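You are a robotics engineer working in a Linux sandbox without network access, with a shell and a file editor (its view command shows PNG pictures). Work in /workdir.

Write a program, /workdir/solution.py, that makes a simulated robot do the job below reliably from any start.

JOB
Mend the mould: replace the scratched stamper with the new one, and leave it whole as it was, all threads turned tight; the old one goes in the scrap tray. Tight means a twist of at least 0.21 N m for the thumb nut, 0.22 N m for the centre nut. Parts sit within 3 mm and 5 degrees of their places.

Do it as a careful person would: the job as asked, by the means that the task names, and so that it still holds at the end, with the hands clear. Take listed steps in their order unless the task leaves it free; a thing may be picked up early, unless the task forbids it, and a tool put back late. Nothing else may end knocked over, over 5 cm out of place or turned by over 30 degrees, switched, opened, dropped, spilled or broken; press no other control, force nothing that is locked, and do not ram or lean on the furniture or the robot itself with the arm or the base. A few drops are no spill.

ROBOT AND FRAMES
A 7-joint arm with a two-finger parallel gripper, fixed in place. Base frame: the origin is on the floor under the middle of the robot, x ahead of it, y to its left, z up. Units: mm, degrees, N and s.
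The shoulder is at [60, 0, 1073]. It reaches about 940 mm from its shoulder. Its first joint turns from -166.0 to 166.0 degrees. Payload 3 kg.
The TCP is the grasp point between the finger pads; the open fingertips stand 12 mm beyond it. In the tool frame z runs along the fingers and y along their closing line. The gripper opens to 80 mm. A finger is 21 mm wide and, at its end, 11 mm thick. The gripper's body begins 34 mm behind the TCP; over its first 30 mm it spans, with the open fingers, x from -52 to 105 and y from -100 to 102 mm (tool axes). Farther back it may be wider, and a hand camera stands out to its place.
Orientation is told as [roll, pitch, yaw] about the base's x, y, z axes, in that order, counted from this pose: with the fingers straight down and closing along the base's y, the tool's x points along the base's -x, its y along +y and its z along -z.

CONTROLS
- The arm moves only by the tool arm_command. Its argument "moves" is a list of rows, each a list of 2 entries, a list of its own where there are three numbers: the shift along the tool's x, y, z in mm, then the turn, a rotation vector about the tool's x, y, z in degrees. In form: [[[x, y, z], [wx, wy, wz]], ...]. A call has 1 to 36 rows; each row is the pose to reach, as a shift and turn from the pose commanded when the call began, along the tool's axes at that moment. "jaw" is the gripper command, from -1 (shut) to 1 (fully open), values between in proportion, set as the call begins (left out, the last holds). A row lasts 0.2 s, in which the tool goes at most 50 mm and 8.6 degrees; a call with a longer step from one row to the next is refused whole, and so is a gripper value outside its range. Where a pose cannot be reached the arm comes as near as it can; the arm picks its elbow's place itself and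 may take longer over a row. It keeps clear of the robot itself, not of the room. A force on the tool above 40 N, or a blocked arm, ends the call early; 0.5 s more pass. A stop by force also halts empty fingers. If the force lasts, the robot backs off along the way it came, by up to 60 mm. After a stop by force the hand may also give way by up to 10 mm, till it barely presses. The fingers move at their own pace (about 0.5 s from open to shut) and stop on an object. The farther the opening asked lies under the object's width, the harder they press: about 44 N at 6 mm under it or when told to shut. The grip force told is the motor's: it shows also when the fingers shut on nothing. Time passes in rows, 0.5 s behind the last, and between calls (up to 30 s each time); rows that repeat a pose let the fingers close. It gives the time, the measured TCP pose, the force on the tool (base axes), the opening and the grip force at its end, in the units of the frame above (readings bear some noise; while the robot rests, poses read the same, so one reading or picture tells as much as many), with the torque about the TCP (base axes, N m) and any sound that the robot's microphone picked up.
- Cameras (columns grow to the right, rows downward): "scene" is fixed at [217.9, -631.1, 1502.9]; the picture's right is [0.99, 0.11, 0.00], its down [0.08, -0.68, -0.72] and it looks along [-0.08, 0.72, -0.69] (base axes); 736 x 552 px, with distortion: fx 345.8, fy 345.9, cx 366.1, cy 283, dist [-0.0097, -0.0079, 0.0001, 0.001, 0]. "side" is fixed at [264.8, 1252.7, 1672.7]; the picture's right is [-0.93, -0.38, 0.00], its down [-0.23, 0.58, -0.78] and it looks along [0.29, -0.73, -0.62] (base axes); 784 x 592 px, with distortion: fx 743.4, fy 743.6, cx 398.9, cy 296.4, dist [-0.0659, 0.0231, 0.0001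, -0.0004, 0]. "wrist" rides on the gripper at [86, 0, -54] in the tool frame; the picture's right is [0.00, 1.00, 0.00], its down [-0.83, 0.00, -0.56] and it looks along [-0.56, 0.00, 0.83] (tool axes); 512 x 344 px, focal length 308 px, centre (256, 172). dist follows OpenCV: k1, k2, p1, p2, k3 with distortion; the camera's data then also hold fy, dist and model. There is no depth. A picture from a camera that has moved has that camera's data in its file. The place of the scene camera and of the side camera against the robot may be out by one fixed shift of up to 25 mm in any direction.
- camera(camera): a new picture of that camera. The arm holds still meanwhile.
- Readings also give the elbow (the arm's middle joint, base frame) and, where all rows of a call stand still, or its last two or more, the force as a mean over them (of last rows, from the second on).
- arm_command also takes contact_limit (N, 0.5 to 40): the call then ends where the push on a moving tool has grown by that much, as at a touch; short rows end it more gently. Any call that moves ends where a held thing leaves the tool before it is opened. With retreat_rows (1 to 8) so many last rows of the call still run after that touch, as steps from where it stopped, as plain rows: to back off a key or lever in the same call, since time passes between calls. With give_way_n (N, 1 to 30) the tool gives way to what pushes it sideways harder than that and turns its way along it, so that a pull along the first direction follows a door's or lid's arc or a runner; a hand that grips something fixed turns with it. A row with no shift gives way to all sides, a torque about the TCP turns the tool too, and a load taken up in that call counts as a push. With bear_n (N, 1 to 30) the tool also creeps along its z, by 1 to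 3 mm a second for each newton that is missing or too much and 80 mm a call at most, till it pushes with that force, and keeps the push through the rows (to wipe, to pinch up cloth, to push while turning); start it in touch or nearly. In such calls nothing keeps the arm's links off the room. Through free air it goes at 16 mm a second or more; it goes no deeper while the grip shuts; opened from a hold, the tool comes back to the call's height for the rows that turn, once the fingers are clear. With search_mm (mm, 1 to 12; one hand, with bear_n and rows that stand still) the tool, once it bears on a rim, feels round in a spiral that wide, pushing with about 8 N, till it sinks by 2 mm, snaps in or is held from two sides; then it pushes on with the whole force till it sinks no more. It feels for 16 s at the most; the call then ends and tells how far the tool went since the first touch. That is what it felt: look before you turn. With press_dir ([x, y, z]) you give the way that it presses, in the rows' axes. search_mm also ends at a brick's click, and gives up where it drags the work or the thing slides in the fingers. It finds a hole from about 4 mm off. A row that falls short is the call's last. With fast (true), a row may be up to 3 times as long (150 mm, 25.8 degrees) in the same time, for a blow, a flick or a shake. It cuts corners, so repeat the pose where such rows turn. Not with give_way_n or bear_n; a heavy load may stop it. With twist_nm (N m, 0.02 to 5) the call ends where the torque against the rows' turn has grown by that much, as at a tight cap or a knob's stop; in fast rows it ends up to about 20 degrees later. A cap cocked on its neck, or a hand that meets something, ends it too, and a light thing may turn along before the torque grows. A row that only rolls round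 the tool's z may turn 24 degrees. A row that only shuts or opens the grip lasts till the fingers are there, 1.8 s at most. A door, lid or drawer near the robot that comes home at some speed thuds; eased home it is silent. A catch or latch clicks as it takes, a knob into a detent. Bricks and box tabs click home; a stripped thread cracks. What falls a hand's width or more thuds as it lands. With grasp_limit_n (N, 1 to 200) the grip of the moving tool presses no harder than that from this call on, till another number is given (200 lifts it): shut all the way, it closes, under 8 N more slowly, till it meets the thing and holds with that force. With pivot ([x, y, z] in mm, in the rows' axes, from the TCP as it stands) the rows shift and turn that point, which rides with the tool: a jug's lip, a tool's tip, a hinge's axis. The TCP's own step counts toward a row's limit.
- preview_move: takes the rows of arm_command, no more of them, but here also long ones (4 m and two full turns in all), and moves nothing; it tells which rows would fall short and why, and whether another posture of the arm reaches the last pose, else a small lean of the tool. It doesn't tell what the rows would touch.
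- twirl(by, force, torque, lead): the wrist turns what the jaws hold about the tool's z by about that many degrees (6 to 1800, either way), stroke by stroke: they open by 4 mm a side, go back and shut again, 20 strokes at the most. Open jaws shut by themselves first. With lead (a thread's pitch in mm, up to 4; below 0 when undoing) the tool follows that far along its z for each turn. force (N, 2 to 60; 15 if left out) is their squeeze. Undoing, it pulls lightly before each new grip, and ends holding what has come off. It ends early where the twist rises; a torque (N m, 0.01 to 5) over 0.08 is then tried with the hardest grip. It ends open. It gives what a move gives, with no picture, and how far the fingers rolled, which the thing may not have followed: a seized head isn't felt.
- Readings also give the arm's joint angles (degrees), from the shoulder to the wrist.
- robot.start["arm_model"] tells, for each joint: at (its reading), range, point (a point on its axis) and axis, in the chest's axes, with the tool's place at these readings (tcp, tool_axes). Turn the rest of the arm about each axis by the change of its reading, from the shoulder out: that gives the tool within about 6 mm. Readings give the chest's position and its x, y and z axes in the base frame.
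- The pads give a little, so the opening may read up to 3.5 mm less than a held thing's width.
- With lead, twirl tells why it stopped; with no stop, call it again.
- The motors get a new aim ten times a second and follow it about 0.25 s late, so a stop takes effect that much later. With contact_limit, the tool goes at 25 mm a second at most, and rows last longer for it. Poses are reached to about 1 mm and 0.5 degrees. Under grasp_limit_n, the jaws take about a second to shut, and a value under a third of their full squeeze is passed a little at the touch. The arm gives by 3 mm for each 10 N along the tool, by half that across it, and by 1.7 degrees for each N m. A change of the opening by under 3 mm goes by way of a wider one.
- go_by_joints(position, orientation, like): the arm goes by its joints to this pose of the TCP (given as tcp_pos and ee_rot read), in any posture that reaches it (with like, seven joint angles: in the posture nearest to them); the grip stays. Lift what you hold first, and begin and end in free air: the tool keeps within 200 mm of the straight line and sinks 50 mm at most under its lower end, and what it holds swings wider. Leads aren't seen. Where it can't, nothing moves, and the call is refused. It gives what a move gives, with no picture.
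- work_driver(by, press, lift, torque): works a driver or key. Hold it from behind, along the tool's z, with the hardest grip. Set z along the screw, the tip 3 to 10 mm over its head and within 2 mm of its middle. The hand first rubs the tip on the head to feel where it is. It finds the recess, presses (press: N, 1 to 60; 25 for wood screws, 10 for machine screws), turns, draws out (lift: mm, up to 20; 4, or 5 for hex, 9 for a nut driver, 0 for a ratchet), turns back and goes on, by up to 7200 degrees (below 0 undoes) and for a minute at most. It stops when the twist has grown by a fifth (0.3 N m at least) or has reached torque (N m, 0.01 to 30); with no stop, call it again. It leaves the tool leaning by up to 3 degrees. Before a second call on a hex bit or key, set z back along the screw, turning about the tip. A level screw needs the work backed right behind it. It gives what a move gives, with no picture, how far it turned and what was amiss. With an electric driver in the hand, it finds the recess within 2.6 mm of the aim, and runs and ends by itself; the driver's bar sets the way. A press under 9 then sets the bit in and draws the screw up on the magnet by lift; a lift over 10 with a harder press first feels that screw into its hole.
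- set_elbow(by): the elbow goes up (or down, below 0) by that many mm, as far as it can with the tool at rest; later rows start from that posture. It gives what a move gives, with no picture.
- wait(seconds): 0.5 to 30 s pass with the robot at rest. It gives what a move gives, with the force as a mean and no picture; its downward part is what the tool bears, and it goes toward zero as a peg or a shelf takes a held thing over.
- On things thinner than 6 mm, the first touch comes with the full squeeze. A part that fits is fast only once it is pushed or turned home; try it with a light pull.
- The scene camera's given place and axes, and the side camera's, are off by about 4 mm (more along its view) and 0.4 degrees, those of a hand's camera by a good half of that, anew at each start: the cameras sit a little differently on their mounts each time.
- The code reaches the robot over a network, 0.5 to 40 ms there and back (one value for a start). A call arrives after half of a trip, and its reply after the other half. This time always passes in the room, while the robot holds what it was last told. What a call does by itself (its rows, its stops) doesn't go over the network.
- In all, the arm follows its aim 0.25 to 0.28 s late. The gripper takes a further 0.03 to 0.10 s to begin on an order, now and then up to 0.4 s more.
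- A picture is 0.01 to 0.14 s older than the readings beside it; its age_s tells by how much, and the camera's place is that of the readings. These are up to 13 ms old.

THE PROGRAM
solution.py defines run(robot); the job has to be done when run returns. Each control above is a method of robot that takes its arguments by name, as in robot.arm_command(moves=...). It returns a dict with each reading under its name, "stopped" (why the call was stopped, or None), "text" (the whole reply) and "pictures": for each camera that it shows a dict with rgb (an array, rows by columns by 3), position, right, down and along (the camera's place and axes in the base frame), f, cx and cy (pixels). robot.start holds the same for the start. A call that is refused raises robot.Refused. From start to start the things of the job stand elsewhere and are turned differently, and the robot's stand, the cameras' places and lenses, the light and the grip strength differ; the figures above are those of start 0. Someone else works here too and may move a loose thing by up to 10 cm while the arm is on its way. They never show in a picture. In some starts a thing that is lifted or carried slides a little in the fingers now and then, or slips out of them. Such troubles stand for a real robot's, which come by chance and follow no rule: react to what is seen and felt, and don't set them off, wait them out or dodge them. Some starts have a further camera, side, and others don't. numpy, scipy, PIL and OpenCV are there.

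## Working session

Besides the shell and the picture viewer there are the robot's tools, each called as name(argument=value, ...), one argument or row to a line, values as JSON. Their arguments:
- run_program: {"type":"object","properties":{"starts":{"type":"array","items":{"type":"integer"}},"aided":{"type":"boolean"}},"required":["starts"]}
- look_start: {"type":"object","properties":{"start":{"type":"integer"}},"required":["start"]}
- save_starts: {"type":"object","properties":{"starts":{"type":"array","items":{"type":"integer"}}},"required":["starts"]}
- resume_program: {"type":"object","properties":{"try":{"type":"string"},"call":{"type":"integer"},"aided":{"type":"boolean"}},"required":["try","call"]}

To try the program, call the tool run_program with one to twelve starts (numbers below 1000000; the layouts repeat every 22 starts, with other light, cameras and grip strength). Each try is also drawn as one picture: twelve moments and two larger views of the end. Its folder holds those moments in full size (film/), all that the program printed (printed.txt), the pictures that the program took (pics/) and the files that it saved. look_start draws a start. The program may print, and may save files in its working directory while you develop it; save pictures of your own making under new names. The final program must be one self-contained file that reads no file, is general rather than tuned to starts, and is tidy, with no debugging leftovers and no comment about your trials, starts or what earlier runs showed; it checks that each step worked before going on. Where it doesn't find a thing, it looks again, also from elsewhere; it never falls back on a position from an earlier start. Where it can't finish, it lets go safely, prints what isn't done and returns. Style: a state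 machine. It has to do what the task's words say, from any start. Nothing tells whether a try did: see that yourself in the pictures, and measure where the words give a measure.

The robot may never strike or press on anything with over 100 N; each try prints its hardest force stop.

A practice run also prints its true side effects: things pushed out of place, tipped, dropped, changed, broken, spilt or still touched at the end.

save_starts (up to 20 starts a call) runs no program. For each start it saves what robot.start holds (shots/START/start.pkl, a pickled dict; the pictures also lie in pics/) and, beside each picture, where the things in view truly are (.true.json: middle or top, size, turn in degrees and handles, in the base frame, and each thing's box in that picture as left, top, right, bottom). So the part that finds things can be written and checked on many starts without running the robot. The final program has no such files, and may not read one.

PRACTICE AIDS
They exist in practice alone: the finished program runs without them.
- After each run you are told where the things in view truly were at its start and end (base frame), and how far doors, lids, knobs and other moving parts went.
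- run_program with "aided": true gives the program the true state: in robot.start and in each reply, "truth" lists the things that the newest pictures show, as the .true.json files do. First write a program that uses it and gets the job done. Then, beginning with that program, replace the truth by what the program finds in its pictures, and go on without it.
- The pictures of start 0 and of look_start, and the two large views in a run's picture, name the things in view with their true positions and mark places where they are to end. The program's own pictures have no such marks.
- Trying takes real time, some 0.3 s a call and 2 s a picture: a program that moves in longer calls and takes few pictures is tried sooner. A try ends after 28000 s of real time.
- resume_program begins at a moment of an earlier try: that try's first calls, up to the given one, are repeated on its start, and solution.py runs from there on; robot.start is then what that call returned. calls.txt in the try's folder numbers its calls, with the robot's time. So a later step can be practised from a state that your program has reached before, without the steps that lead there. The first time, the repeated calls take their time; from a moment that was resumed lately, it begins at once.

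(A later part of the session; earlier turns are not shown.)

```bash
cd /workdir && awk '/> lift_ring/{f=1} /> unscrew_centre_nut/{f=0} f' runs/019_start6/log.txt | grep -v 'shot\|fit \[' | cut -c1-260 | head -90
```

```text
 585.5 #312  > lift_ring
 585.5 #312   > park clamp ring
 585.5 #312    > choose_spot clamp ring
 585.5 #312    < choose_spot [535.3  98.5 739.4] 
 586.4 #313    . 1 [ 0.  -0.  -0.6  0.  -0.  -0. ]  -> [715.4, 106.3, 778.9] [0.0, 0.0, 30.2] F [0.1, -0.3, 0.4] T [-0.03, -0.01, 0.04] w 35.8 0.1 
 589.3 #314    . 12 [ 202.9   94.4 -274.    -1.6    9.9   18.3]  -> [493.6, 87.0, 1051.3] [0.0, 9.9, 11.8] F [-0.2, -0.9, 0.4] T [0.05, 0.02, 0.0] w 35.8 0.0 
 589.3 #315    > is_bare _ [535.3  98.5 739.4] 121.0
 589.3 #315    < is_bare True 
 589.3 #315    > choose_grasp clamp ring [535.3  98.5 744.4] ..
 589.3 #315    < choose_grasp ([488.9 484.5 793.9] yaw-230/0 41.05) 
 589.3 #315    > take clamp ring [488.9 484.5 793.9] yaw-230/0 41.05
 590.8 #316     . 3 [0. 0. 0. 0. 0. 0.] {'jaw': 0.026249999999999885} -> [493.1, 86.9, 1051.6] [0.0, 9.9, 11.8] F [-0.2, -0.6, 0.5] T [-0.02, 0.01, 0.01] w 40.8 0.1 
 595.2 #317     . 19 [-117.8  390.5  221.9   10.3   -6.2 -118. ]  -> [489.5, 484.8, 815.4] [0.0, -0.1, 130.2] F [0.0, -0.4, -0.1] T [-0.01, 0.01, 0.0] w 40.8 0.1 
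 596.9 #318     . 6 [-0.   0.  20.3  0.   0.   0. ] {'contact_limit': 5.0} -> [488.6, 484.3, 795.7] [-0.1, -0.1, 130.1] F [0.2, -0.1, 0.3] T [0.02, -0.02, -0.02] w 40.8 0.1 
 598.2 #319     . 3 [0. 0. 0. 0. 0. 0.] {'jaw': -1.0, 'grasp_limit_n': 200} -> [488.7, 484.3, 795.7] [-0.3, -0.2, 129.8] F [1.4, -0.1, 0.6] T [0.27, -0.03, -0.1] w 28.5 36.0 
 598.2 #319     > lift clamp ring
 600.3 #320      . 13 [ -0.  -0. -48.   0.   0.   0.] {'contact_limit': 16.0} -> [490.6, 485.2, 811.0] [0.9, -0.3, 129.7] F [4.1, 3.8, -4.6] T [-0.04, 0.15, -0.06] w 29.0 35.9 stopped in row 8: CONTACT
 600.3 #320      !! lift Trouble the clamp ring does not come free
 600.3 #320  > free_hand
 602.5 #321   . 20 [ 0.   0.  58.6  0.   0.   0. ] {'contact_limit': 3.0} -> [489.3, 483.8, 795.0] [-0.3, -0.1, 129.7] F [-1.2, 0.1, 1.6] T [-0.34, 0.15, -0.05] w 28.4 35.8 stopped in row 8: CONTACT
 603.9 #322   . 3 [0. 0. 0. 0. 0. 0.] {'jaw': 0.010000000000000009} -> [489.2, 483.8, 795.1] [0.0, 0.0, 130.1] F [-0.6, 0.5, 0.0] T [0.01, 0.01, 0.0] w 40.7 0.1 
 605.8 #323   . 7 [ -0.  -0. -35.   0.   0.   0.] {'contact_limit': 12.0} -> [488.8, 484.5, 829.6] [0.0, 0.0, 130.1] F [0.0, -0.3, 0.1] T [0.01, 0.01, 0.01] w 40.7 0.0 
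 605.8 #323  > lift_ring
 605.8 #323   > locate clamp ring
 609.3 #324    . 14 [   8.7  -58.6 -243.7   -7.2    8.2   82.5]  -> [540.1, 515.9, 1073.0] [-0.1, 10.0, 47.5] F [-0.1, 0.0, 0.4] T [-0.03, 0.04, 0.03] w 40.7 0.0 
 609.3 #325    > guesses clamp ring _
 609.3 #325    < guesses ([569.3 551.6 785.4]) 
 609.3 #325    > examine clamp ring [569.3 551.6 785.4] 47.35
 611.6 #326     . 7 [-20.2 -22.3  19.5   5.5  -1.9 -34.6]  -> [567.7, 512.1, 1049.7] [0.2, 8.1, 82.4] F [0.4, 0.4, -0.6] T [0.02, 0.02, -0.01] w 40.7 0.1 
 614.4 #328     . 11 [-22.8  38.5  -3.4  -9.7  -0.   69.3]  -> [531.3, 541.1, 1050.2] [0.0, 8.1, 12.4] F [0.4, 0.6, -0.2] T [0.04, 0.01, 0.03] w 40.7 0.0 
 614.4 #329    < examine True [567.9 550.3 785.2] tilt 0.3 yaw -0.4 flat False ERR [-0.1  0.3 -0.8] true tilt 0 yaw -90.0
 614.4 #329   < locate None [567.9 550.3 785.2] tilt 0.3 yaw -0.4 flat False ERR [-0.1  0.3 -0.8] true tilt 0 yaw -90.0
 614.4 #329   > park clamp ring
 614.4 #329    > choose_spot clamp ring
 614.4 #329    < choose_spot [535.3  98.5 739.4] 
 618.9 #330    . 15 [ 134.9 -435.2   16.    -0.1    2.     0.6]  -> [492.1, 86.7, 1053.7] [0.1, 10.0, 11.7] F [-0.3, -0.2, -0.5] T [-0.01, 0.02, -0.01] w 40.7 0.0 
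 618.9 #331    > is_bare _ [535.3  98.5 739.4] 121.0
 618.9 #331    < is_bare True 
 618.9 #331    > choose_grasp clamp ring [535.3  98.5 744.4] ..
 618.9 #331    < choose_grasp ([488.9 485.  793.2] yaw-230/0 41.05) 
 618.9 #331    > take clamp ring [488.9 485.  793.2] yaw-230/0 41.05
 623.1 #332     . 18 [-118.2  390.9  223.2   10.5   -6.4 -117.5]  -> [489.9, 485.3, 814.7] [-0.3, 0.4, 129.5] F [-0.4, 0.1, -0.5] T [0.02, -0.01, -0.01] w 40.7 0.1 
 624.9 #333     . 6 [-0.1  0.1 20.2 -0.  -0.  -0. ] {'contact_limit': 5.0} -> [489.3, 485.0, 793.4] [-0.4, 0.3, 129.3] F [0.2, 0.0, -0.3] T [-0.02, -0.04, -0.02] w 40.7 0.1 
 626.2 #334     . 3 [0. 0. 0. 0. 0. 0.] {'jaw': -1.0, 'grasp_limit_n': 200} -> [489.3, 485.1, 793.5] [-0.2, 0.0, 129.3] F [-0.3, 0.7, 0.0] T [0.02, 0.03, 0.01] w 28.5 36.0 
 626.2 #334     > lift clamp ring
 628.5 #335      . 13 [  0.1  -0.2 -48.7   0.    0.   -0. ] {'contact_limit': 16.0} -> [489.3, 484.8, 813.8] [0.7, -0.1, 129.3] F [3.3, 4.3, -2.3] T [-0.04, 0.21, -0.01] w 28.8 36.2 stopped in row 9: CONTACT
 628.5 #335      !! lift Trouble the clamp ring does not come free
 628.5 #335  > free_hand
 629.4 #336   . 21 [-0.1  0.3 61.4  0.   0.  -0. ] {'contact_limit': 3.0} -> [488.1, 486.7, 811.2] [0.7, -0.1, 129.1] F [2.5, 3.1, -4.9] T [-0.15, 0.29, -0.25] w 29.1 36.2 stopped in row 2: CONTACT
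 631.5 #337   . 3 [0. 0. 0. 0. 0. 0.] {'jaw': 0.02750000000000008} -> [489.7, 486.1, 809.8] [1.3, -0.4, 128.7] F [0.6, -0.5, 0.5] T [0.0, -0.02, -0.03] w 40.8 0.1 
 633.4 #338   . 7 [  0.1  -0.2 -35.    0.    0.   -0. ] {'contact_limit': 12.0} -> [489.3, 484.6, 847.2] [-0.2, 0.0, 129.8] F [0.6, -0.3, 0.5] T [0.0, 0.0, -0.01] w 40.8 0.1 
 633.4 #338  > lift_ring
 633.4 #338   > locate clamp ring
 636.9 #339    . 14 [   9.3  -59.7 -226.3   -7.5    8.3   82. ]  -> [540.6, 515.8, 1075.0] [0.0, 10.0, 47.5] F [-0.2, -0.1, -0.1] T [0.01, 0.01, 0.01] w 40.8 0.1 
 636.9 #340    > guesses clamp ring _
 636.9 #340    < guesses ([569.9 545.5 785.4]) 
 636.9 #340    > examine clamp ring [569.9 545.5 785.4] 47.31
 639.2 #341     . 7 [-16.  -26.3  21.1   5.5  -1.9 -34.6]  -> [567.7, 505.7, 1050.8] [0.1, 8.1, 82.4] F [0.0, 0.4, -0.3] T [-0.05, -0.04, 0.0] w 40.8 0.1 
 642.0 #343     . 11 [-22.8  38.5  -3.1  -9.7  -0.   69.3]  -> [533.8, 534.9, 1051.4] [-0.2, 7.8, 12.2] F [0.4, 0.3, 0.1] T [-0.03, 0.0, 0.0] w 40.8 0.0 
 642.0 #344    < examine True [566.4 550.1 783.9] tilt 0.4 yaw -0.2 flat False ERR [-1.6  1.1 -2.1] true tilt 0 yaw -90.0
 642.0 #344   < locate None [566.4 550.1 783.9] tilt 0.4 yaw -0.2 flat False ERR [-1.6  1.1 -2.1] true tilt 0 yaw -90.0
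 642.0 #344   > park clamp ring
 642.0 #344    > choose_spot clamp ring
 642.0 #344    < choose_spot [535.3  98.5 739.4] 
 646.4 #345    . 15 [ 133.9 -429.2   16.1   -0.1    2.     0.6]  -> [492.2, 85.6, 1051.3] [0.0, 10.0, 11.7] F [-0.7, -0.4, -0.6] T [-0.02, -0.04, -0.01] w 40.8 0.0 
 646.4 #346    > is_bare _ [535.3  98.5 739.4] 121.0
 646.4 #346    < is_bare True 
 646.4 #346    > choose_grasp clamp ring [535.3  98.5 744.4] ..
 646.4 #346    < choose_grasp ([487.5 484.5 793.1] yaw-230/0 41.05) 
 646.4 #346    > take clamp ring [487.5 484.5 793.1] yaw-230/0 41.05
 650.9 #347     . 19 [-116.7  390.8  223.1   10.7   -6.6 -117.7]  -> [488.5, 485.5, 814.0] [-0.5, 0.2, 129.4] F [0.4, 0.0, 0.3] T [0.02, -0.01, 0.03] w 40.8 0.0 
 652.6 #348     . 6 [-0.   0.2 20.1 -0.  -0.  -0. ] {'contact_limit': 5.0} -> [488.3, 483.9, 794.2] [-0.5, 0.1, 129.3] F [-0.3, -0.2, -0.2] T [0.03, 0.01, -0.02] w 40.8 0.0 
 654.0 #349     . 3 [0. 0. 0. 0. 0. 0.] {'jaw': -1.0, 'grasp_limit_n': 200} -> [489.0, 485.2, 792.8] [-0.5, 0.1, 129.2] F [1.8, 4.3, -0.7] T [0.03, -0.06, -0.21] w 28.5 36.0 
 654.0 #349     > lift clamp ring
 655.9 #350      . 13 [  0.1  -0.4 -50.3   0.    0.    0. ] {'contact_limit': 16.0} -> [488.0, 487.3, 808.9] [0.3, 0.0, 129.0] F [3.7, 3.6, -2.8] T [0.08, 0.12, -0.37] w 28.7 35.6 stopped in row 7: CONTACT
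 655.9 #350      !! lift Trouble the clamp ring does not come free
 655.9 #350  > free_hand
 656.8 #351   . 19 [-0.1  0.4 56.5  0.   0.   0. ] {'contact_limit': 3.0} -> [488.2, 486.1, 807.8] [0.0, -0.2, 128.9] F [2.4, 4.8, -4.5] T [-0.05, 0.38, -0.27] w 28.7 36.2 stopped in row 2: CONTACT
 659.0 #352   . 3 [0. 0. 0. 0. 0. 0.] {'jaw': 0.01750000000000007} -> [488.7, 486.3, 806.6] [0.1, -0.5, 128.6] F [-0.3, -0.1, 0.3] T [0.01, 0.01, -0.01] w 41.0 0.1 
 660.9 #353   . 7 [  0.   -0.3 -35.    0.    0.    0. ] {'contact_limit': 12.0} -> [487.6, 485.4, 843.0] [-0.4, -0.2, 129.7] F [0.6, 0.5, 0.2] T [-0.03, -0.01, 0.01] w 41.0 0.0 
 660.9 #353  > lift_ring
 660.9 #353   > locate clamp ring
 664.4 #354    . 14 [   9.1  -60.5 -230.    -7.6    8.5   82.1]  -> [538.4, 515.8, 1073.0] [-0.1, 9.9, 47.3] F [0.2, -0.7, 0.5] T [-0.01, -0.04, 0.01] w 41.0 0.1 
 664.4 #355    > guesses clamp ring _
 664.4 #355    < guesses ([568.4 551.2 785.4]) 
 664.4 #355    > examine clamp ring [568.4 551.2 785.4] 47.37
 666.8 #356     . 7 [-20.2 -22.3  19.5   5.5  -1.9 -34.6]  -> [565.9, 512.8, 1051.5] [0.0, 7.8, 82.4] F [-0.6, 0.6, 0.6] T [-0.05, -0.02, 0.02] w 41.0 0.0 
 669.6 #358     . 11 [-22.8  38.4  -2.9  -9.7   0.   69.3]  -> [530.8, 538.3, 1049.3] [-0.2, 8.1, 12.0] F [-0.2, 0.3, 0.4] T [0.01, 0.0, 0.0] w 41.0 0.1 
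 669.6 #359    < examine True [567.5 549.1 783.9] tilt 1.1 yaw -0.9 flat False ERR [-0.5  0.1 -2.1] true tilt 0 yaw -90.0
 669.6 #359   < locate None [567.5 549.1 783.9] tilt 1.1 yaw -0.9 flat False ERR [-0.5  0.1 -2.1] true tilt 0 yaw -90.0
```

```bash
cd /workdir && for s in 6 4; do awk '/> lift_ring/{f=1} /> unscrew_centre_nut/{f=0} f' runs/019_start$s/log.txt | grep -v 'shot\|fit \[' | cut -c1-260 | tail -26; echo; done; awk '/> fit_ring/{f=1} /> fit_washers/{f=0} f' runs/019_start6/log.txt | grep -v 'shot\|fit \[' | cut -c1-240 | head -70
```

```text
 696.4 #374    > choose_spot clamp ring
 696.4 #374    < choose_spot [535.3  98.5 739.4] 
 700.8 #375    . 15 [ 126.1 -435.4   31.1   -0.1    2.     0.5]  -> [492.7, 87.3, 1052.8] [0.0, 9.7, 11.7] F [-0.1, -1.3, -0.5] T [-0.02, -0.01, 0.01] w 40.6 0.1 
 700.8 #376    > is_bare _ [535.3  98.5 739.4] 121.0
 700.8 #376    < is_bare True 
 700.8 #376    > choose_grasp clamp ring [535.3  98.5 744.4] ..
 700.8 #376    < choose_grasp ([489.5 484.  795.8] yaw-230/5 41.05) 
 700.8 #376    > take clamp ring [489.5 484.  795.8] yaw-230/5 41.05
 705.3 #377     . 19 [-117.9  389.8  220.4    9.5  -11.7 -118.1]  -> [489.4, 485.4, 817.2] [-3.6, -3.0, 129.7] F [0.0, 0.3, 0.4] T [0.03, -0.02, -0.02] w 40.6 0.1 
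 707.0 #378     . 6 [ 1.1  1.3 20.1 -0.   0.  -0. ] {'contact_limit': 5.0} -> [489.7, 486.1, 796.3] [-3.7, -3.0, 130.2] F [1.2, 0.7, 0.2] T [-0.01, -0.02, 0.02] w 40.6 0.0 
 708.3 #379     . 3 [0. 0. 0. 0. 0. 0.] {'jaw': -1.0, 'grasp_limit_n': 200} -> [488.8, 484.4, 795.5] [-3.6, -3.0, 130.0] F [-1.8, -1.3, 0.5] T [-0.05, 0.14, -0.12] w 28.6 35.8 
 708.3 #379     > lift clamp ring
 711.6 #380      . 13 [ -2.5  -3.  -48.1   0.    0.    0. ] {'contact_limit': 16.0} -> [490.2, 483.8, 843.6] [-3.4, -2.8, 130.1] F [0.4, 0.1, -5.1] T [-0.33, 0.35, -0.03] w 28.7 36.1 
 711.6 #380      > measure_load
 711.6 #381      < measure_load _ clamp ring in hand [  -0.7 -102.    10.3] tilt 3.9 yaw 0.6 ERR [-0.7 -0.3  0.3] true tilt 3 yaw -89.0
 711.6 #381    > park_load [535.3  98.5 739.4]
 715.9 #382     . 16 [225.5 216.5  38.5   0.4   6.3  89.8]  -> [468.6, 176.3, 780.6] [-1.1, -0.2, 40.2] F [-0.3, 0.2, -5.3] T [0.37, 0.31, 0.0] w 28.6 35.5 
 715.9 #382     > measure_load
 715.9 #383     < measure_load _ clamp ring in hand [  -1.3 -101.9   11.3] tilt 0.6 yaw -89.0 ERR [ 0.7 -0.1 -0.5] true tilt 1 yaw -179.0
 715.9 #383     > set_down [468.6 175.9 754.4] yaw40/2
 717.9 #384      . 5 [ 0.6  0.5 20.   0.5 -0.2  0. ] {'contact_limit': 5.0} -> [470.0, 176.1, 760.9] [-1.6, 0.1, 39.8] F [0.6, 0.7, -4.6] T [0.41, 0.31, 0.03] w 28.6 35.9 
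 720.2 #385      . 10 [ 0.   0.4 11.   0.  -0.   0. ] {'contact_limit': 2.5} -> [469.1, 175.8, 753.0] [-1.7, 0.1, 39.8] F [-0.3, 0.8, -5.2] T [0.35, 0.32, 0.0] w 28.6 35.8 stopped in row 9: CONTACT
 720.2 #385      > let_go
 721.5 #386       . 3 [0. 0. 0. 0. 0. 0.] {'jaw': 0.026249999999999885} -> [468.9, 175.9, 753.0] [-1.7, 0.1, 39.8] F [0.6, 1.0, 0.5] T [0.0, -0.01, 0.0] w 40.4 0.0 
 723.1 #387       . 5 [ -0.   -0.8 -25.    0.   -0.    0. ] {'contact_limit': 10.0} -> [468.6, 175.7, 776.9] [-1.7, 0.1, 39.8] F [-0.3, -0.3, -0.8] T [-0.05, -0.03, 0.01] w 40.4 0.0 
 723.1 #387  < lift_ring _ 

 468.8 #269    . 1 [ 0.   0.  -0.9  0.  -0.  -0. ]  -> [489.4, -12.8, 779.6] [0.1, 0.3, 14.8] F [-0.8, 0.2, 0.0] T [0.02, -0.01, 0.0] w 36.1 0.2 
 473.5 #270    . 21 [ -94.5  608.3 -262.7    0.8    1.9  -43.6]  -> [423.8, 599.5, 1042.6] [-0.4, 2.0, 58.5] F [-0.3, 0.3, 0.2] T [0.01, 0.0, 0.0] w 36.1 0.0 
 473.5 #271    > is_bare _ [470.3 671.5 740.3] 121.0
 473.5 #271    < is_bare True 
 473.5 #271    > choose_grasp clamp ring [470.3 671.5 745.3] ..
 473.5 #271    < choose_grasp ([500.6 500.4 794.8] yaw10/0 41.05) 
 473.5 #271    > take clamp ring [500.6 500.4 794.8] yaw10/0 41.05
 474.7 #272     . 3 [0. 0. 0. 0. 0. 0.] {'jaw': 0.026249999999999885} -> [423.6, 599.6, 1042.6] [0.0, 1.9, 58.5] F [-0.4, -0.1, 0.3] T [0.0, -0.01, 0.01] w 41.1 0.1 
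 477.3 #273     . 10 [  36.9 -116.4  229.5   -0.9   -1.9   48.6]  -> [501.8, 499.6, 815.5] [0.1, 0.2, 10.2] F [-0.1, -0.9, 0.4] T [-0.02, 0.01, 0.01] w 41.1 0.0 
 479.0 #274     . 6 [ 0.   0.  20.2  0.  -0.   0. ] {'contact_limit': 5.0} -> [501.1, 501.3, 794.3] [0.1, 0.3, 10.3] F [-0.4, -0.1, 0.2] T [-0.03, 0.02, 0.01] w 41.1 0.0 
 480.3 #275     . 3 [0. 0. 0. 0. 0. 0.] {'jaw': -1.0, 'grasp_limit_n': 200} -> [501.1, 501.3, 794.3] [0.1, 0.2, 9.6] F [0.5, -0.1, 0.3] T [-0.13, -0.05, -0.12] w 28.5 43.0 
 480.3 #275     > lift clamp ring
 483.4 #276      . 12 [  0.   0. -48.   0.   0.  -0.] {'contact_limit': 16.0} -> [499.5, 501.6, 842.6] [-0.1, 0.0, 10.0] F [0.4, -0.2, -4.7] T [0.43, 0.1, 0.0] w 28.4 43.1 
 483.4 #276      > measure_load
 483.4 #277      < measure_load _ clamp ring in hand [  -0.5 -101.8    8.5] tilt 0.3 yaw 0.5 ERR [-0.3 -0.6  0.2] true tilt 0 yaw -90.0
 483.4 #277    > park_load [470.3 671.5 740.3]
 487.4 #278     . 14 [102.  173.1  61.6   0.3  -0.3 -90. ]  -> [369.1, 652.9, 781.6] [-0.3, 0.0, 99.7] F [-0.4, -0.2, -5.4] T [-0.1, 0.48, 0.03] w 28.4 42.9 
 487.4 #278     > measure_load
 487.4 #279     < measure_load _ clamp ring in hand [  -0.7 -101.8    8.1] tilt 0.3 yaw 90.6 ERR [0.2 0.7 1.7] true tilt 0 yaw 0.0
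 487.4 #279     > set_down [370.1 653.2 753. ] yaw-260/0
 489.4 #280      . 5 [ 0.1  0.1 22.2 -0.1  0.2 -0. ] {'contact_limit': 5.0} -> [369.4, 652.4, 758.5] [-0.4, 0.0, 99.8] F [0.3, 1.4, -5.1] T [-0.1, 0.51, 0.01] w 28.4 42.8 
 491.4 #281      . 10 [-0.   0.  10.9 -0.   0.   0. ] {'contact_limit': 2.5} -> [369.9, 652.1, 753.6] [-0.6, 0.0, 99.7] F [0.6, 0.3, -4.5] T [-0.07, 0.45, 0.01] w 28.4 43.2 stopped in row 8: CONTACT
 491.4 #281      > let_go
 492.8 #282       . 3 [0. 0. 0. 0. 0. 0.] {'jaw': 0.026249999999999885} -> [370.1, 652.2, 753.8] [-0.2, 0.3, 99.9] F [0.2, -0.1, -0.3] T [0.02, 0.0, -0.05] w 41.3 0.1 
 494.3 #283       . 5 [  0.1  -0.1 -25.   -0.    0.    0. ] {'contact_limit': 10.0} -> [370.2, 652.6, 779.2] [-0.2, 0.3, 99.9] F [0.4, 0.2, -1.3] T [-0.03, -0.02, 0.03] w 41.3 0.0 
 494.3 #283  < lift_ring _ 

1032.7 #568  > fit_ring
1032.7 #568   > locate clamp ring
1036.5 #569    . 16 [ 459.1   68.1 -154.6   -7.1    8.3   79.7]  -> [514.7, 90.8, 991.8] [0.1, 9.8, 11.9] F [-0.2, 0.8, 0.0] T [-0.03, 0.02, 0.0] w 50.8 0.0 
1036.5 #570   < locate None [533.6  99.1 744.4] tilt 0.0 yaw -89.4 flat True ERR [-1.4  1.1 -0.6] true tilt 0 yaw -179.0
1036.5 #570   > fetch clamp ring [567.3 550.5 785.4] (yaw0/0)
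1036.5 #570    > choose_grasp clamp ring [567.3 550.5 785.4] (yaw0/0) _
1036.5 #570    < choose_grasp ([466.9 176.9 752.9] yaw41/0 41.05) 
1036.5 #570    > take clamp ring [466.9 176.9 752.9] yaw41/0 41.05
1038.3 #571     . 3 [0. 0. 0. 0. 0. 0.] {'jaw': 0.026249999999999885} -> [514.8, 91.1, 991.7] [0.0, 9.8, 12.0] F [0.2, -0.4, 0.0] T [-0.01, -0.03, -0.03] w 40.9 0.1 
1040.7 #572     . 9 [ -9.1  93.4 213.9   2.5  -9.7 -28.8]  -> [467.1, 175.8, 779.1] [-0.1, 0.1, 41.1] F [-0.5, -0.8, 0.1] T [0.02, 0.01, 0.0] w 40.9 0.0 
1042.6 #573     . 7 [-0.1  0.2 26.4 -0.  -0.   0.1] {'contact_limit': 5.0} -> [468.6, 176.4, 751.9] [0.2, -0.1, 40.9] F [-0.1, 0.5, -0.1] T [-0.04, 0.0, -0.01] w 40.9 0.1 
1043.9 #574     . 3 [0. 0. 0. 0. 0. 0.] {'jaw': -1.0, 'grasp_limit_n': 200} -> [468.5, 176.1, 751.9] [0.1, -0.1, 40.4] F [-0.2, -0.2, -0.7] T [-0.07, -0.09, -0.14] w 28.3 36.2 
1043.9 #574     > lift clamp ring
1046.5 #575      . 10 [ -0.   0. -36.   0.   0.   0.] {'contact_limit': 16.0} -> [466.2, 176.5, 789.4] [0.1, 0.2, 40.6] F [0.0, 0.0, -3.7] T [0.38, 0.36, 0.01] w 28.3 36.2 
1046.5 #575      > measure_load
1046.5 #576      < measure_load _ clamp ring in hand [  -1.  -102.     8.8] tilt 0.5 yaw -88.6 ERR [ 0.3  0.  -0. ] true tilt 1 yaw -179.0
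1046.5 #576   > slip_on clamp ring
1046.5 #576    > hover clamp ring yaw41/0
1050.8 #577     . 16 [-217.6  219.4  -44.6    0.2   -0.5  -88.7]  -> [488.7, 484.0, 834.1] [-0.2, 0.1, 129.4] F [0.0, 0.0, -5.3] T [-0.32, 0.34, 0.01] w 28.3 35.7 
1050.8 #577     > measure_load
1050.8 #578     < measure_load _ clamp ring in hand [  -1.1 -102.     9.7] tilt 0.6 yaw 0.1 ERR [ 0.2  1.4 -0.4] true tilt 1 yaw -90.0
1052.2 #579     . 1 [-0.1 -0.   4.1  0.5 -0.2  0.1]  -> [490.5, 483.6, 829.5] [-0.8, -0.6, 129.4] F [0.3, 0.2, -5.4] T [-0.3, 0.39, -0.02] w 28.3 36.2 
1052.2 #579    < hover ([489.  484.9 793.5] yaw-231/1) 
1055.9 #580    . 25 [ 0.3  0.6 39.   0.  -0.  -0. ] {'contact_limit': 3.0} -> [490.1, 483.7, 807.0] [-0.8, -0.5, 129.4] F [0.9, 0.8, -4.1] T [-0.3, 0.33, -0.04] w 28.3 35.7 stopped in row 16: CONTACT
1057.9 #581    . 7 [ -0.2  -0.4 -26.6   0.   -0.   -0. ] {'contact_limit': 16.0} -> [489.3, 484.3, 832.5] [-0.8, -0.6, 129.4] F [0.5, 0.8, -5.2] T [-0.33, 0.37, 0.02] w 28.3 36.3 
1057.9 #581    > hover clamp ring yaw-231/1
1058.7 #582     . 1 [-0.  -0.  -0.7  0.  -0.  -0. ]  -> [488.8, 483.6, 833.5] [-0.8, -0.6, 129.4] F [-0.5, -0.5, -4.4] T [-0.32, 0.39, -0.01] w 28.3 36.1 
1059.6 #583     . 1 [-0.4 -0.1 -0.1  0.   0.1  0. ]  -> [489.9, 483.2, 834.1] [-1.2, -0.4, 129.4] F [0.8, -0.4, -4.2] T [-0.34, 0.42, 0.0] w 28.3 35.9 
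1059.6 #583     > measure_load
1059.6 #584     < measure_load _ clamp ring in hand [  -1.  -102.    10.6] tilt 0.6 yaw 0.1 ERR [ 0.4  0.3 -1.1] true tilt 1 yaw -90.0
1061.0 #585     . 1 [-0.1  0.1  4.3  0.5 -0.4  0. ]  -> [488.5, 484.0, 830.3] [-1.2, -0.8, 129.3] F [-0.9, -0.2, -4.9] T [-0.3, 0.39, -0.01] w 28.3 35.9 
1061.0 #585    < hover ([489.  484.8 793.6] yaw-231/2) 
1066.1 #586    . 25 [ 0.6  0.9 39.1  0.   0.   0. ] {'contact_limit': 3.0} -> [488.4, 483.4, 796.8] [-1.2, -0.8, 129.3] F [2.8, 1.5, -5.5] T [-0.32, 0.36, -0.03] w 28.3 36.0 stopped in row 23: CONTACT
1068.7 #587    . 10 [ -0.5  -0.9 -36.8   0.    0.    0. ] {'contact_limit': 16.0} -> [488.7, 483.7, 834.2] [-1.2, -0.8, 129.3] F [0.7, 0.4, -5.1] T [-0.31, 0.38, -0.01] w 28.3 35.9 
1068.7 #587    > hover clamp ring yaw-231/2
1069.5 #588     . 1 [-0.1 -0.1  0.3  0.  -0.  -0. ]  -> [488.7, 483.8, 834.0] [-1.2, -0.8, 129.3] F [-0.4, 0.3, -5.3] T [-0.32, 0.37, 0.03] w 28.3 36.4 
1069.5 #588     > measure_load
1069.5 #589     < measure_load _ clamp ring in hand [  -1.  -101.9   11.2] tilt 0.3 yaw 0.1 ERR [-0.7  0.5 -0. ] true tilt 1 yaw -90.0
1071.0 #590     . 1 [ 0.   0.1  4.1  0.3 -0.1  0. ]  -> [489.1, 484.0, 829.7] [-1.7, -0.9, 129.4] F [-0.6, -0.4, -4.2] T [-0.34, 0.36, 0.02] w 28.3 36.0 
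1071.0 #590    < hover ([488.9 484.8 793.6] yaw-231/2) 
1073.9 #591    . 25 [ 0.6  1.2 39.   0.  -0.  -0. ] {'contact_limit': 3.0} -> [489.5, 484.3, 815.0] [-1.8, -1.0, 129.3] F [1.2, 0.0, -4.5] T [-0.33, 0.36, 0.05] w 28.3 36.3 stopped in row 12: CONTACT
1075.5 #592    . 5 [ -0.3  -0.6 -18.6   0.   -0.   -0. ] {'contact_limit': 16.0} -> [490.0, 484.8, 833.8] [-1.6, -0.9, 129.3] F [0.0, -0.2, -5.3] T [-0.37, 0.36, 0.02] w 28.3 36.3 
1075.5 #592    > hover clamp ring yaw-231/2
1076.3 #593     . 1 [-0.1  0.   0.1  0.  -0.   0. ]  -> [489.7, 484.6, 834.1] [-1.6, -0.9, 129.3] F [0.5, 0.1, -4.8] T [-0.29, 0.37, -0.03] w 28.3 36.0 
1076.3 #593     > measure_load
1076.3 #594     < measure_load _ clamp ring in hand [  -1.  -101.9   11.4] tilt 0.2 yaw 0.1 ERR [-0.7  0.5  0.4] true tilt 0 yaw -90.0
1077.6 #595     . 1 [-0.   0.1  4.2  0.1 -0.1  0. ]  -> [488.9, 485.0, 829.0] [-1.6, -0.9, 129.3] F [0.0, -0.2, -5.0] T [-0.29, 0.38, -0.01] w 28.3 35.6 
1077.6 #595    < hover ([488.9 484.9 793.5] yaw-231/2) 
1082.3 #596    . 25 [ 0.7  1.2 38.8  0.   0.   0. ] {'contact_limit': 3.0} -> [489.4, 484.7, 800.4] [-1.6, -0.9, 129.3] F [0.0, -0.9, -5.5] T [-0.33, 0.38, -0.01] w 28.3 35.5 stopped in row 21: CONTACT
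1084.7 #597    . 9 [ -0.6  -1.1 -33.2   0.    0.    0. ] {'contact_limit': 16.0} -> [490.3, 484.7, 832.8] [-1.6, -0.9, 129.3] F [0.3, -0.3, -3.5] T [-0.32, 0.38, -0.02] w 28.3 36.0 
1084.7 #597    > hover clamp ring yaw-231/2
1085.5 #598     . 1 [-0.1  0.1 -0.5  0.  -0.   0. ]  -> [490.1, 484.8, 833.3] [-1.6, -0.9, 129.3] F [0.5, -0.9, -5.0] T [-0.3, 0.36, 0.01] w 28.3 36.1 
1085.5 #598     > measure_load
1085.5 #599     < measure_load _ clamp ring in hand [  -1.  -101.9   11.5] tilt 0.0 yaw 0.1 ERR [-0.6  0.5  1.3] true tilt 0 yaw -90.0
1086.9 #600     . 1 [0.  0.2 3.9 0.  0.  0. ]  -> [489.6, 484.8, 829.1] [-1.9, -0.8, 129.4] F [0.4, 0.2, -4.2] T [-0.33, 0.41, 0.0] w 28.3 36.0 
1086.9 #600    < hover ([488.9 484.9 793.6] yaw-231/2) 
1089.5 #601    . 25 [ 0.6  1.3 38.9  0.  -0.  -0. ] {'contact_limit': 3.0} -> [487.7, 484.3, 814.3] [-2.0, -0.8, 129.3] F [0.9, -0.3, -4.4] T [-0.35, 0.38, -0.01] w 28.3 35.7 stopped in row 10: CONTACT
1091.0 #602    . 5 [ -0.3  -0.6 -19.3   0.   -0.   -0. ] {'contact_limit': 16.0} -> [488.8, 484.9, 833.9] [-2.0, -0.8, 129.3] F [0.2, -0.2, -4.7] T [-0.28, 0.39, -0.06] w 28.3 35.4 
1091.0 #602    > hover clamp ring yaw-231/2
1091.8 #603     . 1 [-0.   0.   0.2 -0.  -0.   0. ]  -> [488.6, 485.1, 834.0] [-1.9, -0.9, 129.3] F [-0.3, -1.2, -5.4] T [-0.32, 0.41, 0.04] w 28.3 35.8 
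1091.8 #603     > measure_load
1091.8 #604     < measure_load _ clamp ring in hand [  -1.1 -101.9   11.6] tilt 0.1 yaw 0.1 ERR [ 0.3 -0.5 -1.5] true tilt 0 yaw -90.0
1093.0 #605     . 1 [ 0.1  0.1  4.1  0.1 -0.   0. ]  -> [489.0, 485.6, 829.8] [-1.9, -0.9, 129.3] F [0.0, -0.1, -5.6] T [-0.34, 0.39, -0.01] w 28.3 36.6 
1093.0 #605    < hover ([488.9 484.9 793.6] yaw-231/2) 
1095.6 #606    . 25 [ 0.7  1.3 39.   0.   0.   0. ] {'contact_limit': 3.0} -> [489.9, 484.6, 816.8] [-1.9, -0.9, 129.3] F [0.8, -0.3, -4.6] T [-0.31, 0.39, -0.04] w 28.3 35.9 stopped in row 10: CONTACT
1097.2 #607    . 5 [ -0.3  -0.6 -16.8   0.    0.    0. ] {'contact_limit': 16.0} -> [488.7, 484.8, 833.2] [-1.9, -0.9, 129.3] F [0.4, -0.3, -4.6] T [-0.32, 0.37, -0.01] w 28.3 36.2 
1097.2 #607    > park_load
1097.2 #607     > choose_spot clamp ring
1097.2 #607     < choose_spot [535.3  94.5 739.4] 
1101.1 #608     . 16 [230.3 213.9  41.8   1.5   3.   89.9]  -> [468.7, 175.3, 780.2] [-1.9, -1.3, 39.2] F [0.1, -0.2, -4.9] T [0.34, 0.31, -0.01] w 28.3 35.9 
```

```bash
cd /workdir && awk '/> screw_on_thumb_nuts/{f=1} f' runs/019_start6/log.txt | grep -v 'shot\|fit \[' | cut -c1-330 | head -42; echo; awk '/> screw_on_centre_nut/{f=1} /> fit_ring/{f=0} f' runs/019_start4/log.txt | grep -v 'shot\|fit \[' | cut -c1-290 | awk 'NR>12 && (NR<30 || NR>62)'
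```

```text
1238.9 #695  > screw_on_thumb_nuts
1238.9 #695   > plan thumb nut 1
1238.9 #695   < plan Strokes(lean=20.0, least=np.float64(-60.0), most=np.float64(60.0)) 
1238.9 #695   > locate thumb nut 1
1241.0 #696    . 6 [ -27.  -125.9   52.4    0.7    8.    10.4]  -> [635.0, 400.0, 824.8] [0.2, 0.0, 35.0] F [-0.1, -0.3, 0.9] T [0.01, -0.01, -0.02] w 35.9 0.0 
1241.0 #697   < locate None [613.5 385.6 747.4] tilt 0.0 yaw -45.0 flat True ERR [-0.5 -0.4 -0.6] true tilt 0 yaw -15.0
1241.0 #697   > fetch thumb nut 1 [671.3 550.6 806.4] .. (20.0)
1241.0 #697    > choose_grasp thumb nut 1 [671.3 550.6 806.4] .. (20.0)
1241.0 #697    < choose_grasp ([613.5 385.6 757.3] yaw75/20 42.0) 
1241.0 #697    > take thumb nut 1 [613.5 385.6 757.3] yaw75/20 42.0
1242.7 #698     . 3 [0. 0. 0. 0. 0. 0.] {'jaw': 0.050000000000000044} -> [634.8, 400.3, 824.9] [0.2, -0.1, 35.0] F [0.4, -0.5, -0.7] T [0.02, -0.02, -0.02] w 42.0 0.2 
1245.2 #699     . 10 [ 24.2   1.1  44.1  -7.  -19.2 -39.7]  -> [613.4, 385.0, 782.5] [0.0, -20.0, 75.2] F [-0.4, 0.4, -0.2] T [0.0, -0.03, 0.0] w 42.0 0.1 
1247.2 #700     . 7 [ 8.5  0.  23.5  0.   0.   0. ] {'contact_limit': 5.0} -> [614.7, 385.0, 758.3] [0.0, -20.0, 75.2] F [1.0, 0.5, -0.1] T [0.0, -0.02, 0.02] w 42.0 0.2 
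1248.5 #701     . 3 [0. 0. 0. 0. 0. 0.] {'jaw': -1.0, 'grasp_limit_n': 200} -> [614.4, 384.7, 758.3] [0.0, -20.0, 75.2] F [0.6, 0.1, -0.5] T [-0.01, 0.01, -0.04] w 28.8 35.5 
1248.5 #701     > lift thumb nut 1
1250.7 #702      . 8 [ -9.6  -0.  -26.3   0.    0.    0. ] {'contact_limit': 16.0} -> [614.6, 385.5, 787.5] [0.0, -20.0, 75.1] F [-0.4, 1.3, -0.9] T [0.03, -0.02, -0.01] w 28.8 36.4 
1250.7 #702      > measure_load
1250.7 #703      < measure_load _ thumb nut 1 in hand [-2.   1.9 18.6] tilt 13.5 yaw -44.3 ERR [-0.1  8.  -7. ] true tilt 0 yaw -15.0
1250.7 #703   > start_thread thumb nut 1 Strokes(lean=20.0, least=np.float64(-60.0), most=np.float64(60.0))
1250.7 #703    > hover thumb nut 1 yaw-258/20
1251.6 #704     . 1 [-3.3 -0.  -9.1  0.   0.   0. ]  -> [613.2, 386.0, 795.2] [0.1, -19.8, 75.0] F [-0.5, 0.2, -1.1] T [0.0, -0.02, 0.02] w 28.8 36.1 
1252.5 #705     . 1 [ -7.3   0.  -20.   -0.   -0.   -0. ]  -> [612.4, 385.7, 816.8] [0.0, -20.0, 75.0] F [-0.4, -0.1, -1.5] T [-0.01, -0.02, 0.04] w 28.8 35.5 
1255.1 #706     . 10 [-163.6  -20.2   31.7  -12.2  -13.3  -24.2]  -> [675.2, 538.8, 843.8] [0.1, -33.7, 101.8] F [0.0, -0.5, -0.4] T [-0.01, -0.02, -0.01] w 28.8 36.5 
1255.1 #706     > measure_load
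1255.1 #707     < measure_load _ thumb nut 1 in hand [-6.7  1.3 23.2] tilt 0.0 yaw -18.0 ERR [-4.5 15.1 -5.6] true tilt 14 yaw 12.0
1256.1 #708     . 1 [ 7.   0.6 -1.1  0.   0.  -0. ]  -> [675.2, 533.7, 839.9] [0.1, -33.7, 101.8] F [-0.2, 0.4, -2.3] T [0.0, 0.02, -0.01] w 28.8 35.9 
1256.1 #708     > measure_load
1256.1 #709     < measure_load _ thumb nut 1 in hand [-7.   1.3 23.3] tilt 0.0 yaw -18.0 ERR [-3.8 14.9 -5.6] true tilt 14 yaw 12.0
1257.1 #710     . 1 [ 0.3 -0.1 -0.2  0.   0.  -0. ]  -> [676.8, 533.6, 839.3] [0.2, -33.7, 101.8] F [-0.6, 0.5, -1.3] T [-0.01, -0.02, 0.0] w 28.8 35.7 
1257.1 #710    < hover ([676.5 532.6 822.1] yaw-258/34) 
1260.0 #711    . 12 [ 7.7 -0.  11.6 -0.  -0.  -0. ] {'contact_limit': 3.0} -> [675.8, 532.6, 826.5] [0.1, -33.7, 101.8] F [0.3, 0.1, -0.8] T [0.04, 0.01, 0.0] w 28.8 35.9 
1262.4 #712    . 15 [  0.    0.    0.   66.3  -0.  100. ] {'bear_n': 5.0} -> [677.5, 531.2, 821.7] [0.1, -33.5, 39.6] F [0.5, -0.1, -0.6] T [-0.03, 0.02, 0.01] w 28.8 36.4 stopped in row 10: the force on the tool passed its limit at 40 N (the readings are from after the stop)
1262.4 #712    !! start_thread Trouble the arm was stopped: stopped in row 10: the force on the tool passed its limit at 40 N (the readings are from after the stop); the commanded pose is now the measured one
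1262.4 #712  > free_hand
1263.3 #713   . 24 [38.2 -0.1 57.8  0.   0.  -0. ] {'contact_limit': 3.0} -> [677.2, 531.1, 821.6] [0.2, -33.4, 39.8] F [0.9, -0.3, -0.7] T [0.0, -0.01, -0.02] w 28.8 36.0 stopped in row 2: CONTACT
1264.7 #714   . 3 [0. 0. 0. 0. 0. 0.] {'jaw': 0.020000000000000018} -> [677.2, 531.1, 821.5] [0.1, -33.4, 39.7] F [-0.1, 0.0, 0.8] T [0.0, -0.01, -0.01] w 40.9 0.1 
1266.6 #715   . 7 [-19.3   0.1 -29.2   0.    0.   -0. ] {'contact_limit': 12.0} -> [675.8, 529.7, 857.3] [0.1, -33.4, 39.7] F [0.1, -0.7, 0.4] T [0.01, 0.0, 0.0] w 40.9 0.0 
1266.6 #715  > screw_on_thumb_nuts
1266.6 #715   > plan thumb nut 1
1266.6 #715   < plan Strokes(lean=20.0, least=np.float64(-60.0), most=np.float64(60.0)) 
1266.6 #715   > locate thumb nut 1
1268.5 #716    . 6 [ -14.3   -2.4 -120.5   -0.3   27.4   -1. ]  -> [636.9, 493.7, 965.0] [0.1, -6.1, 40.6] F [-0.5, -0.1, 0.4] T [0.03, -0.01, 0.01] w 40.9 0.0 

 679.8 #384     . 7 [-0.   0.1 26.4 -0.  -0.   0. ] {'contact_limit': 5.0} -> [591.4, -40.0, 752.6] [0.0, 0.0, 15.0] F [0.4, -0.5, 0.0] T [-0.02, 0.02, 0.03] w 50.3 0.0 
 681.1 #385     . 3 [0. 0. 0. 0. 0. 0.] {'jaw': -1.0, 'grasp_limit_n': 200} -> [591.3, -40.0, 752.5] [0.0, 0.0, 15.0] F [0.5, 0.1, -0.3] T [0.01, -0.03, 0.02] w 37.0 42.8 
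 681.1 #385     > lift centre nut
 683.2 #386      . 8 [ -0.   0. -28.  -0.  -0.  -0.] {'contact_limit': 16.0} -> [592.1, -39.8, 782.8] [0.0, 0.0, 15.0] F [-0.1, 0.1, -1.1] T [-0.01, 0.01, 0.01] w 37.0 43.6 
 683.2 #386      > measure_load
 683.2 #387      < measure_load _ centre nut in hand [0.6 0.1 4.8] tilt 0.0 yaw 45.0 ERR [-0.5 -0.4 -0.1] true tilt 0 yaw 36.0
 683.2 #387   > start_thread centre nut Strokes(lean=0.0, least=np.float64(-95.0), most=np.float64(185.0))
 683.2 #387    > hover centre nut yaw-134/0
 689.8 #388     . 29 [ -43.   443.5  -46.4    0.    -0.  -211.1]  -> [518.1, 398.5, 827.1] [0.1, 0.2, -133.9] F [0.1, 0.0, -1.9] T [-0.01, 0.03, -0.02] w 37.0 43.3 
 689.8 #388     > measure_load
 689.8 #389     < measure_load _ centre nut in hand [0.4 0.1 5. ] tilt 0.0 yaw -103.9 ERR [-0.8  0.3  1. ] true tilt 0 yaw -113.0
 690.7 #390     . 1 [ 0.2 -0.1  3.7  0.  -0.   0. ]  -> [518.4, 400.6, 823.3] [0.2, 0.2, -134.0] F [-1.1, -0.3, -1.9] T [0.02, -0.02, -0.02] w 37.0 42.8 
 690.7 #390    < hover ([517.9 399.3 806.2] yaw-134/0) 
 693.4 #391    . 12 [-0.  -0.  13.9  0.  -0.   0. ] {'contact_limit': 3.0} -> [518.5, 399.1, 814.0] [0.1, 0.1, -134.0] F [-0.1, -1.1, -0.2] T [-0.02, 0.02, 0.0] w 37.0 43.5 stopped in row 11: CONTACT
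 697.3 #392    . 13 [  0.   0.   0.   0.   0. 280.] {'bear_n': 5.0} -> [518.7, 398.9, 813.7] [0.2, -0.1, -54.1] F [-2.0, 0.5, 3.2] T [0.03, 0.03, 0.02] w 37.0 42.6 
 697.3 #392    > comes_off
 698.8 #393     . 7 [-0.  0. -7.  0.  0.  0.] {'contact_limit': 4.0} -> [518.7, 398.9, 813.7] [0.3, 0.0, -53.9] F [-0.1, 0.0, -1.8] T [0.04, -0.05, -0.07] w 37.0 43.3 stopped in row 5: CONTACT
 755.5 #424    . 3 [0. 0. 0. 0. 0. 0.] {'jaw': 0.25} -> [519.6, 399.1, 809.8] [-0.1, 0.1, -54.1] F [0.0, -0.2, 0.5] T [0.0, 0.01, -0.05] w 49.6 0.0 
 756.2 #425    . 1 [ 0. -0.  0.  0.  0. -0.]  -> [519.6, 399.1, 809.7] [-0.1, 0.1, -54.1] F [-0.3, -0.4, 0.0] T [0.01, -0.02, 0.0] w 49.6 0.1 
 759.4 #426    . 13 [   0.    0.    0.    0.    0. -280.]  -> [518.3, 398.9, 809.8] [0.1, 0.0, -133.6] F [-0.2, -0.3, -0.7] T [0.0, -0.04, -0.03] w 49.6 0.1 
 760.1 #427    . 1 [ 0. -0.  0.  0. -0.  0.]  -> [518.7, 398.8, 809.9] [0.1, 0.0, -134.2] F [-1.2, 0.4, 0.7] T [-0.01, -0.03, -0.01] w 49.6 0.0 
 762.0 #428    . 3 [0. 0. 0. 0. 0. 0.] {'jaw': -1.0, 'grasp_limit_n': 20} -> [518.5, 399.0, 809.9] [0.1, 0.0, -134.2] F [0.0, -0.9, 0.7] T [0.09, -0.03, -0.02] w 37.2 17.2 
 765.1 #429    . 13 [  0.   0.   1.  -0.  -0. 280.] {'twist_nm': 0.12} -> [517.5, 399.0, 808.9] [0.1, 0.1, -54.2] F [-1.5, 0.6, -0.6] T [0.07, -0.17, -0.03] w 37.2 17.1 
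 766.5 #430    . 3 [0. 0. 0. 0. 0. 0.] {'jaw': 0.25} -> [517.6, 399.0, 808.9] [0.1, 0.0, -54.1] F [-0.5, -0.3, 0.2] T [-0.03, 0.0, 0.0] w 50.6 0.0 
 767.2 #431    . 1 [ 0.1  0.   0.   0.   0.  -0. ]  -> [517.6, 398.9, 808.9] [0.1, 0.0, -54.1] F [0.0, 1.1, 0.1] T [0.0, -0.04, -0.02] w 50.6 0.0 
 770.3 #432    . 13 [   0.    0.    0.    0.    0. -280.]  -> [517.7, 399.6, 807.7] [0.1, -0.1, -133.6] F [-0.1, 0.1, -0.4] T [-0.05, 0.0, 0.0] w 50.6 0.0 
 771.0 #433    . 1 [ 0.   0.  -0.1  0.   0.   0. ]  -> [517.7, 399.4, 808.2] [-0.2, -0.1, -134.1] F [-0.4, -0.1, -0.7] T [0.0, -0.02, 0.02] w 50.6 0.0 
 773.1 #434    . 3 [0. 0. 0. 0. 0. 0.] {'jaw': -1.0, 'grasp_limit_n': 20} -> [517.6, 399.5, 808.2] [-0.2, -0.1, -134.1] F [0.5, 0.3, 0.6] T [0.02, 0.08, -0.07] w 36.7 17.7 
 775.9 #435    . 13 [ -0.   0.   1.   0.  -0. 280.] {'twist_nm': 0.12} -> [519.7, 399.8, 808.6] [0.1, -0.1, 8.6] F [1.4, 1.9, -0.9] T [0.04, -0.02, -0.22] w 37.2 21.3 stopped in row 12: the torque grew by the amount asked
 777.1 #436    . 3 [0. 0. 0. 0. 0. 0.] {'jaw': 0.25} -> [516.9, 399.3, 807.7] [0.1, -0.1, 9.6] F [-0.6, -0.3, 0.2] T [0.01, 0.01, 0.0] w 50.4 0.0 
 778.8 #437    . 6 [ -0.1   0.1 -30.    0.   -0.   -0. ] {'contact_limit': 10.0} -> [517.8, 399.7, 838.0] [0.1, -0.1, 9.6] F [-0.1, 0.1, -0.2] T [-0.01, -0.02, 0.0] w 50.4 0.0 
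 778.8 #437   > is_seated centre nut
 780.8 #438    . 7 [ -5.6   4.7 -41.9  -2.2  -7.7 -31.9]  -> [523.4, 406.3, 879.5] [0.1, -7.9, 41.8] F [-0.6, -0.4, 0.3] T [-0.03, 0.0, -0.02] w 50.4 0.0 
 780.8 #439   < is_seated True ERR [ 0.3 -0.5  0.3] true tilt 0 yaw -133.0
 780.8 #439   > tighten centre nut
 780.8 #439    > plan centre nut
 780.8 #439    < plan Strokes(lean=0.0, least=np.float64(-95.0), most=np.float64(185.0)) 
 783.4 #440    . 9 [ 14.6  -1.2  47.1  -3.1   7.6 -44.7]  -> [517.5, 398.9, 830.6] [0.0, 0.2, 86.5] F [-0.1, 0.0, -0.2] T [-0.01, -0.02, 0.02] w 50.4 0.1 
 785.3 #441    . 7 [-0.2 -0.2 24.4 -0.  -0.1  0.1] {'contact_limit': 5.0} -> [517.6, 398.9, 806.3] [0.0, 0.3, 86.2] F [1.0, -0.8, 0.1] T [0.0, 0.01, -0.01] w 50.4 0.1 
 786.6 #442    . 3 [0. 0. 0. 0. 0. 0.] {'jaw': -1.0, 'grasp_limit_n': 200} -> [517.9, 398.8, 806.3] [0.0, 0.1, 86.5] F [-0.1, 0.5, -0.5] T [-0.08, -0.47, 0.01] w 37.2 43.1 
 787.5 #443    . 30 [ 0.  0.  0.  0. -0. 60.] {'twist_nm': 0.34} -> [517.9, 398.7, 806.3] [0.0, 0.1, 86.1] F [0.3, 1.2, -0.4] T [-0.07, -0.22, -0.19] w 36.8 42.9 stopped in row 2: the torque grew by the amount asked
 788.8 #444    . 3 [0. 0. 0. 0. 0. 0.] {'jaw': 0.25} -> [517.9, 398.7, 806.3] [-0.1, 0.0, 86.4] F [-0.4, 0.5, 0.6] T [-0.01, -0.02, 0.01] w 50.0 0.0 
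 789.5 #445    . 1 [-0.8 -0.3 -0.5  0.  -0.1 -0. ]  -> [519.6, 399.4, 807.1] [0.0, 0.1, 86.4] F [0.5, -0.4, -0.5] T [0.02, 0.01, -0.02] w 50.0 0.1 
 790.2 #446    . 1 [-0.   0.7  0.2 -0.  -0.1  0.2]  -> [517.5, 400.1, 807.9] [0.0, 0.1, 86.4] F [-0.2, 0.7, 0.8] T [0.0, -0.04, 0.03] w 50.0 0.0 
 791.6 #447    . 3 [0. 0. 0. 0. 0. 0.] {'jaw': -1.0, 'grasp_limit_n': 200} -> [517.2, 399.7, 806.4] [0.0, 0.0, 86.7] F [-0.1, -0.2, 0.8] T [0.14, 0.48, 0.27] w 37.1 43.0 
 792.5 #448    . 30 [ 0.  0.  0.  0. -0. 60.] {'twist_nm': 0.34} -> [517.1, 399.6, 806.4] [0.0, 0.0, 86.2] F [1.1, 0.7, -0.3] T [0.03, 0.04, -0.18] w 36.7 43.6 stopped in row 2: the torque grew by the amount asked
 793.8 #449    . 3 [0. 0. 0. 0. 0. 0.] {'jaw': 0.25} -> [517.1, 399.6, 806.5] [0.0, 0.0, 86.5] F [0.2, 0.8, -0.6] T [0.0, 0.01, 0.02] w 49.6 0.1 
 795.5 #450    . 6 [  0.   0. -30.   0.   0.  -0.] {'contact_limit': 10.0} -> [517.9, 398.6, 839.0] [0.1, 0.0, 86.4] F [0.9, 0.3, -1.0] T [-0.02, 0.01, 0.0] w 49.6 0.1 
 795.5 #450  < screw_on_centre_nut _ 
```

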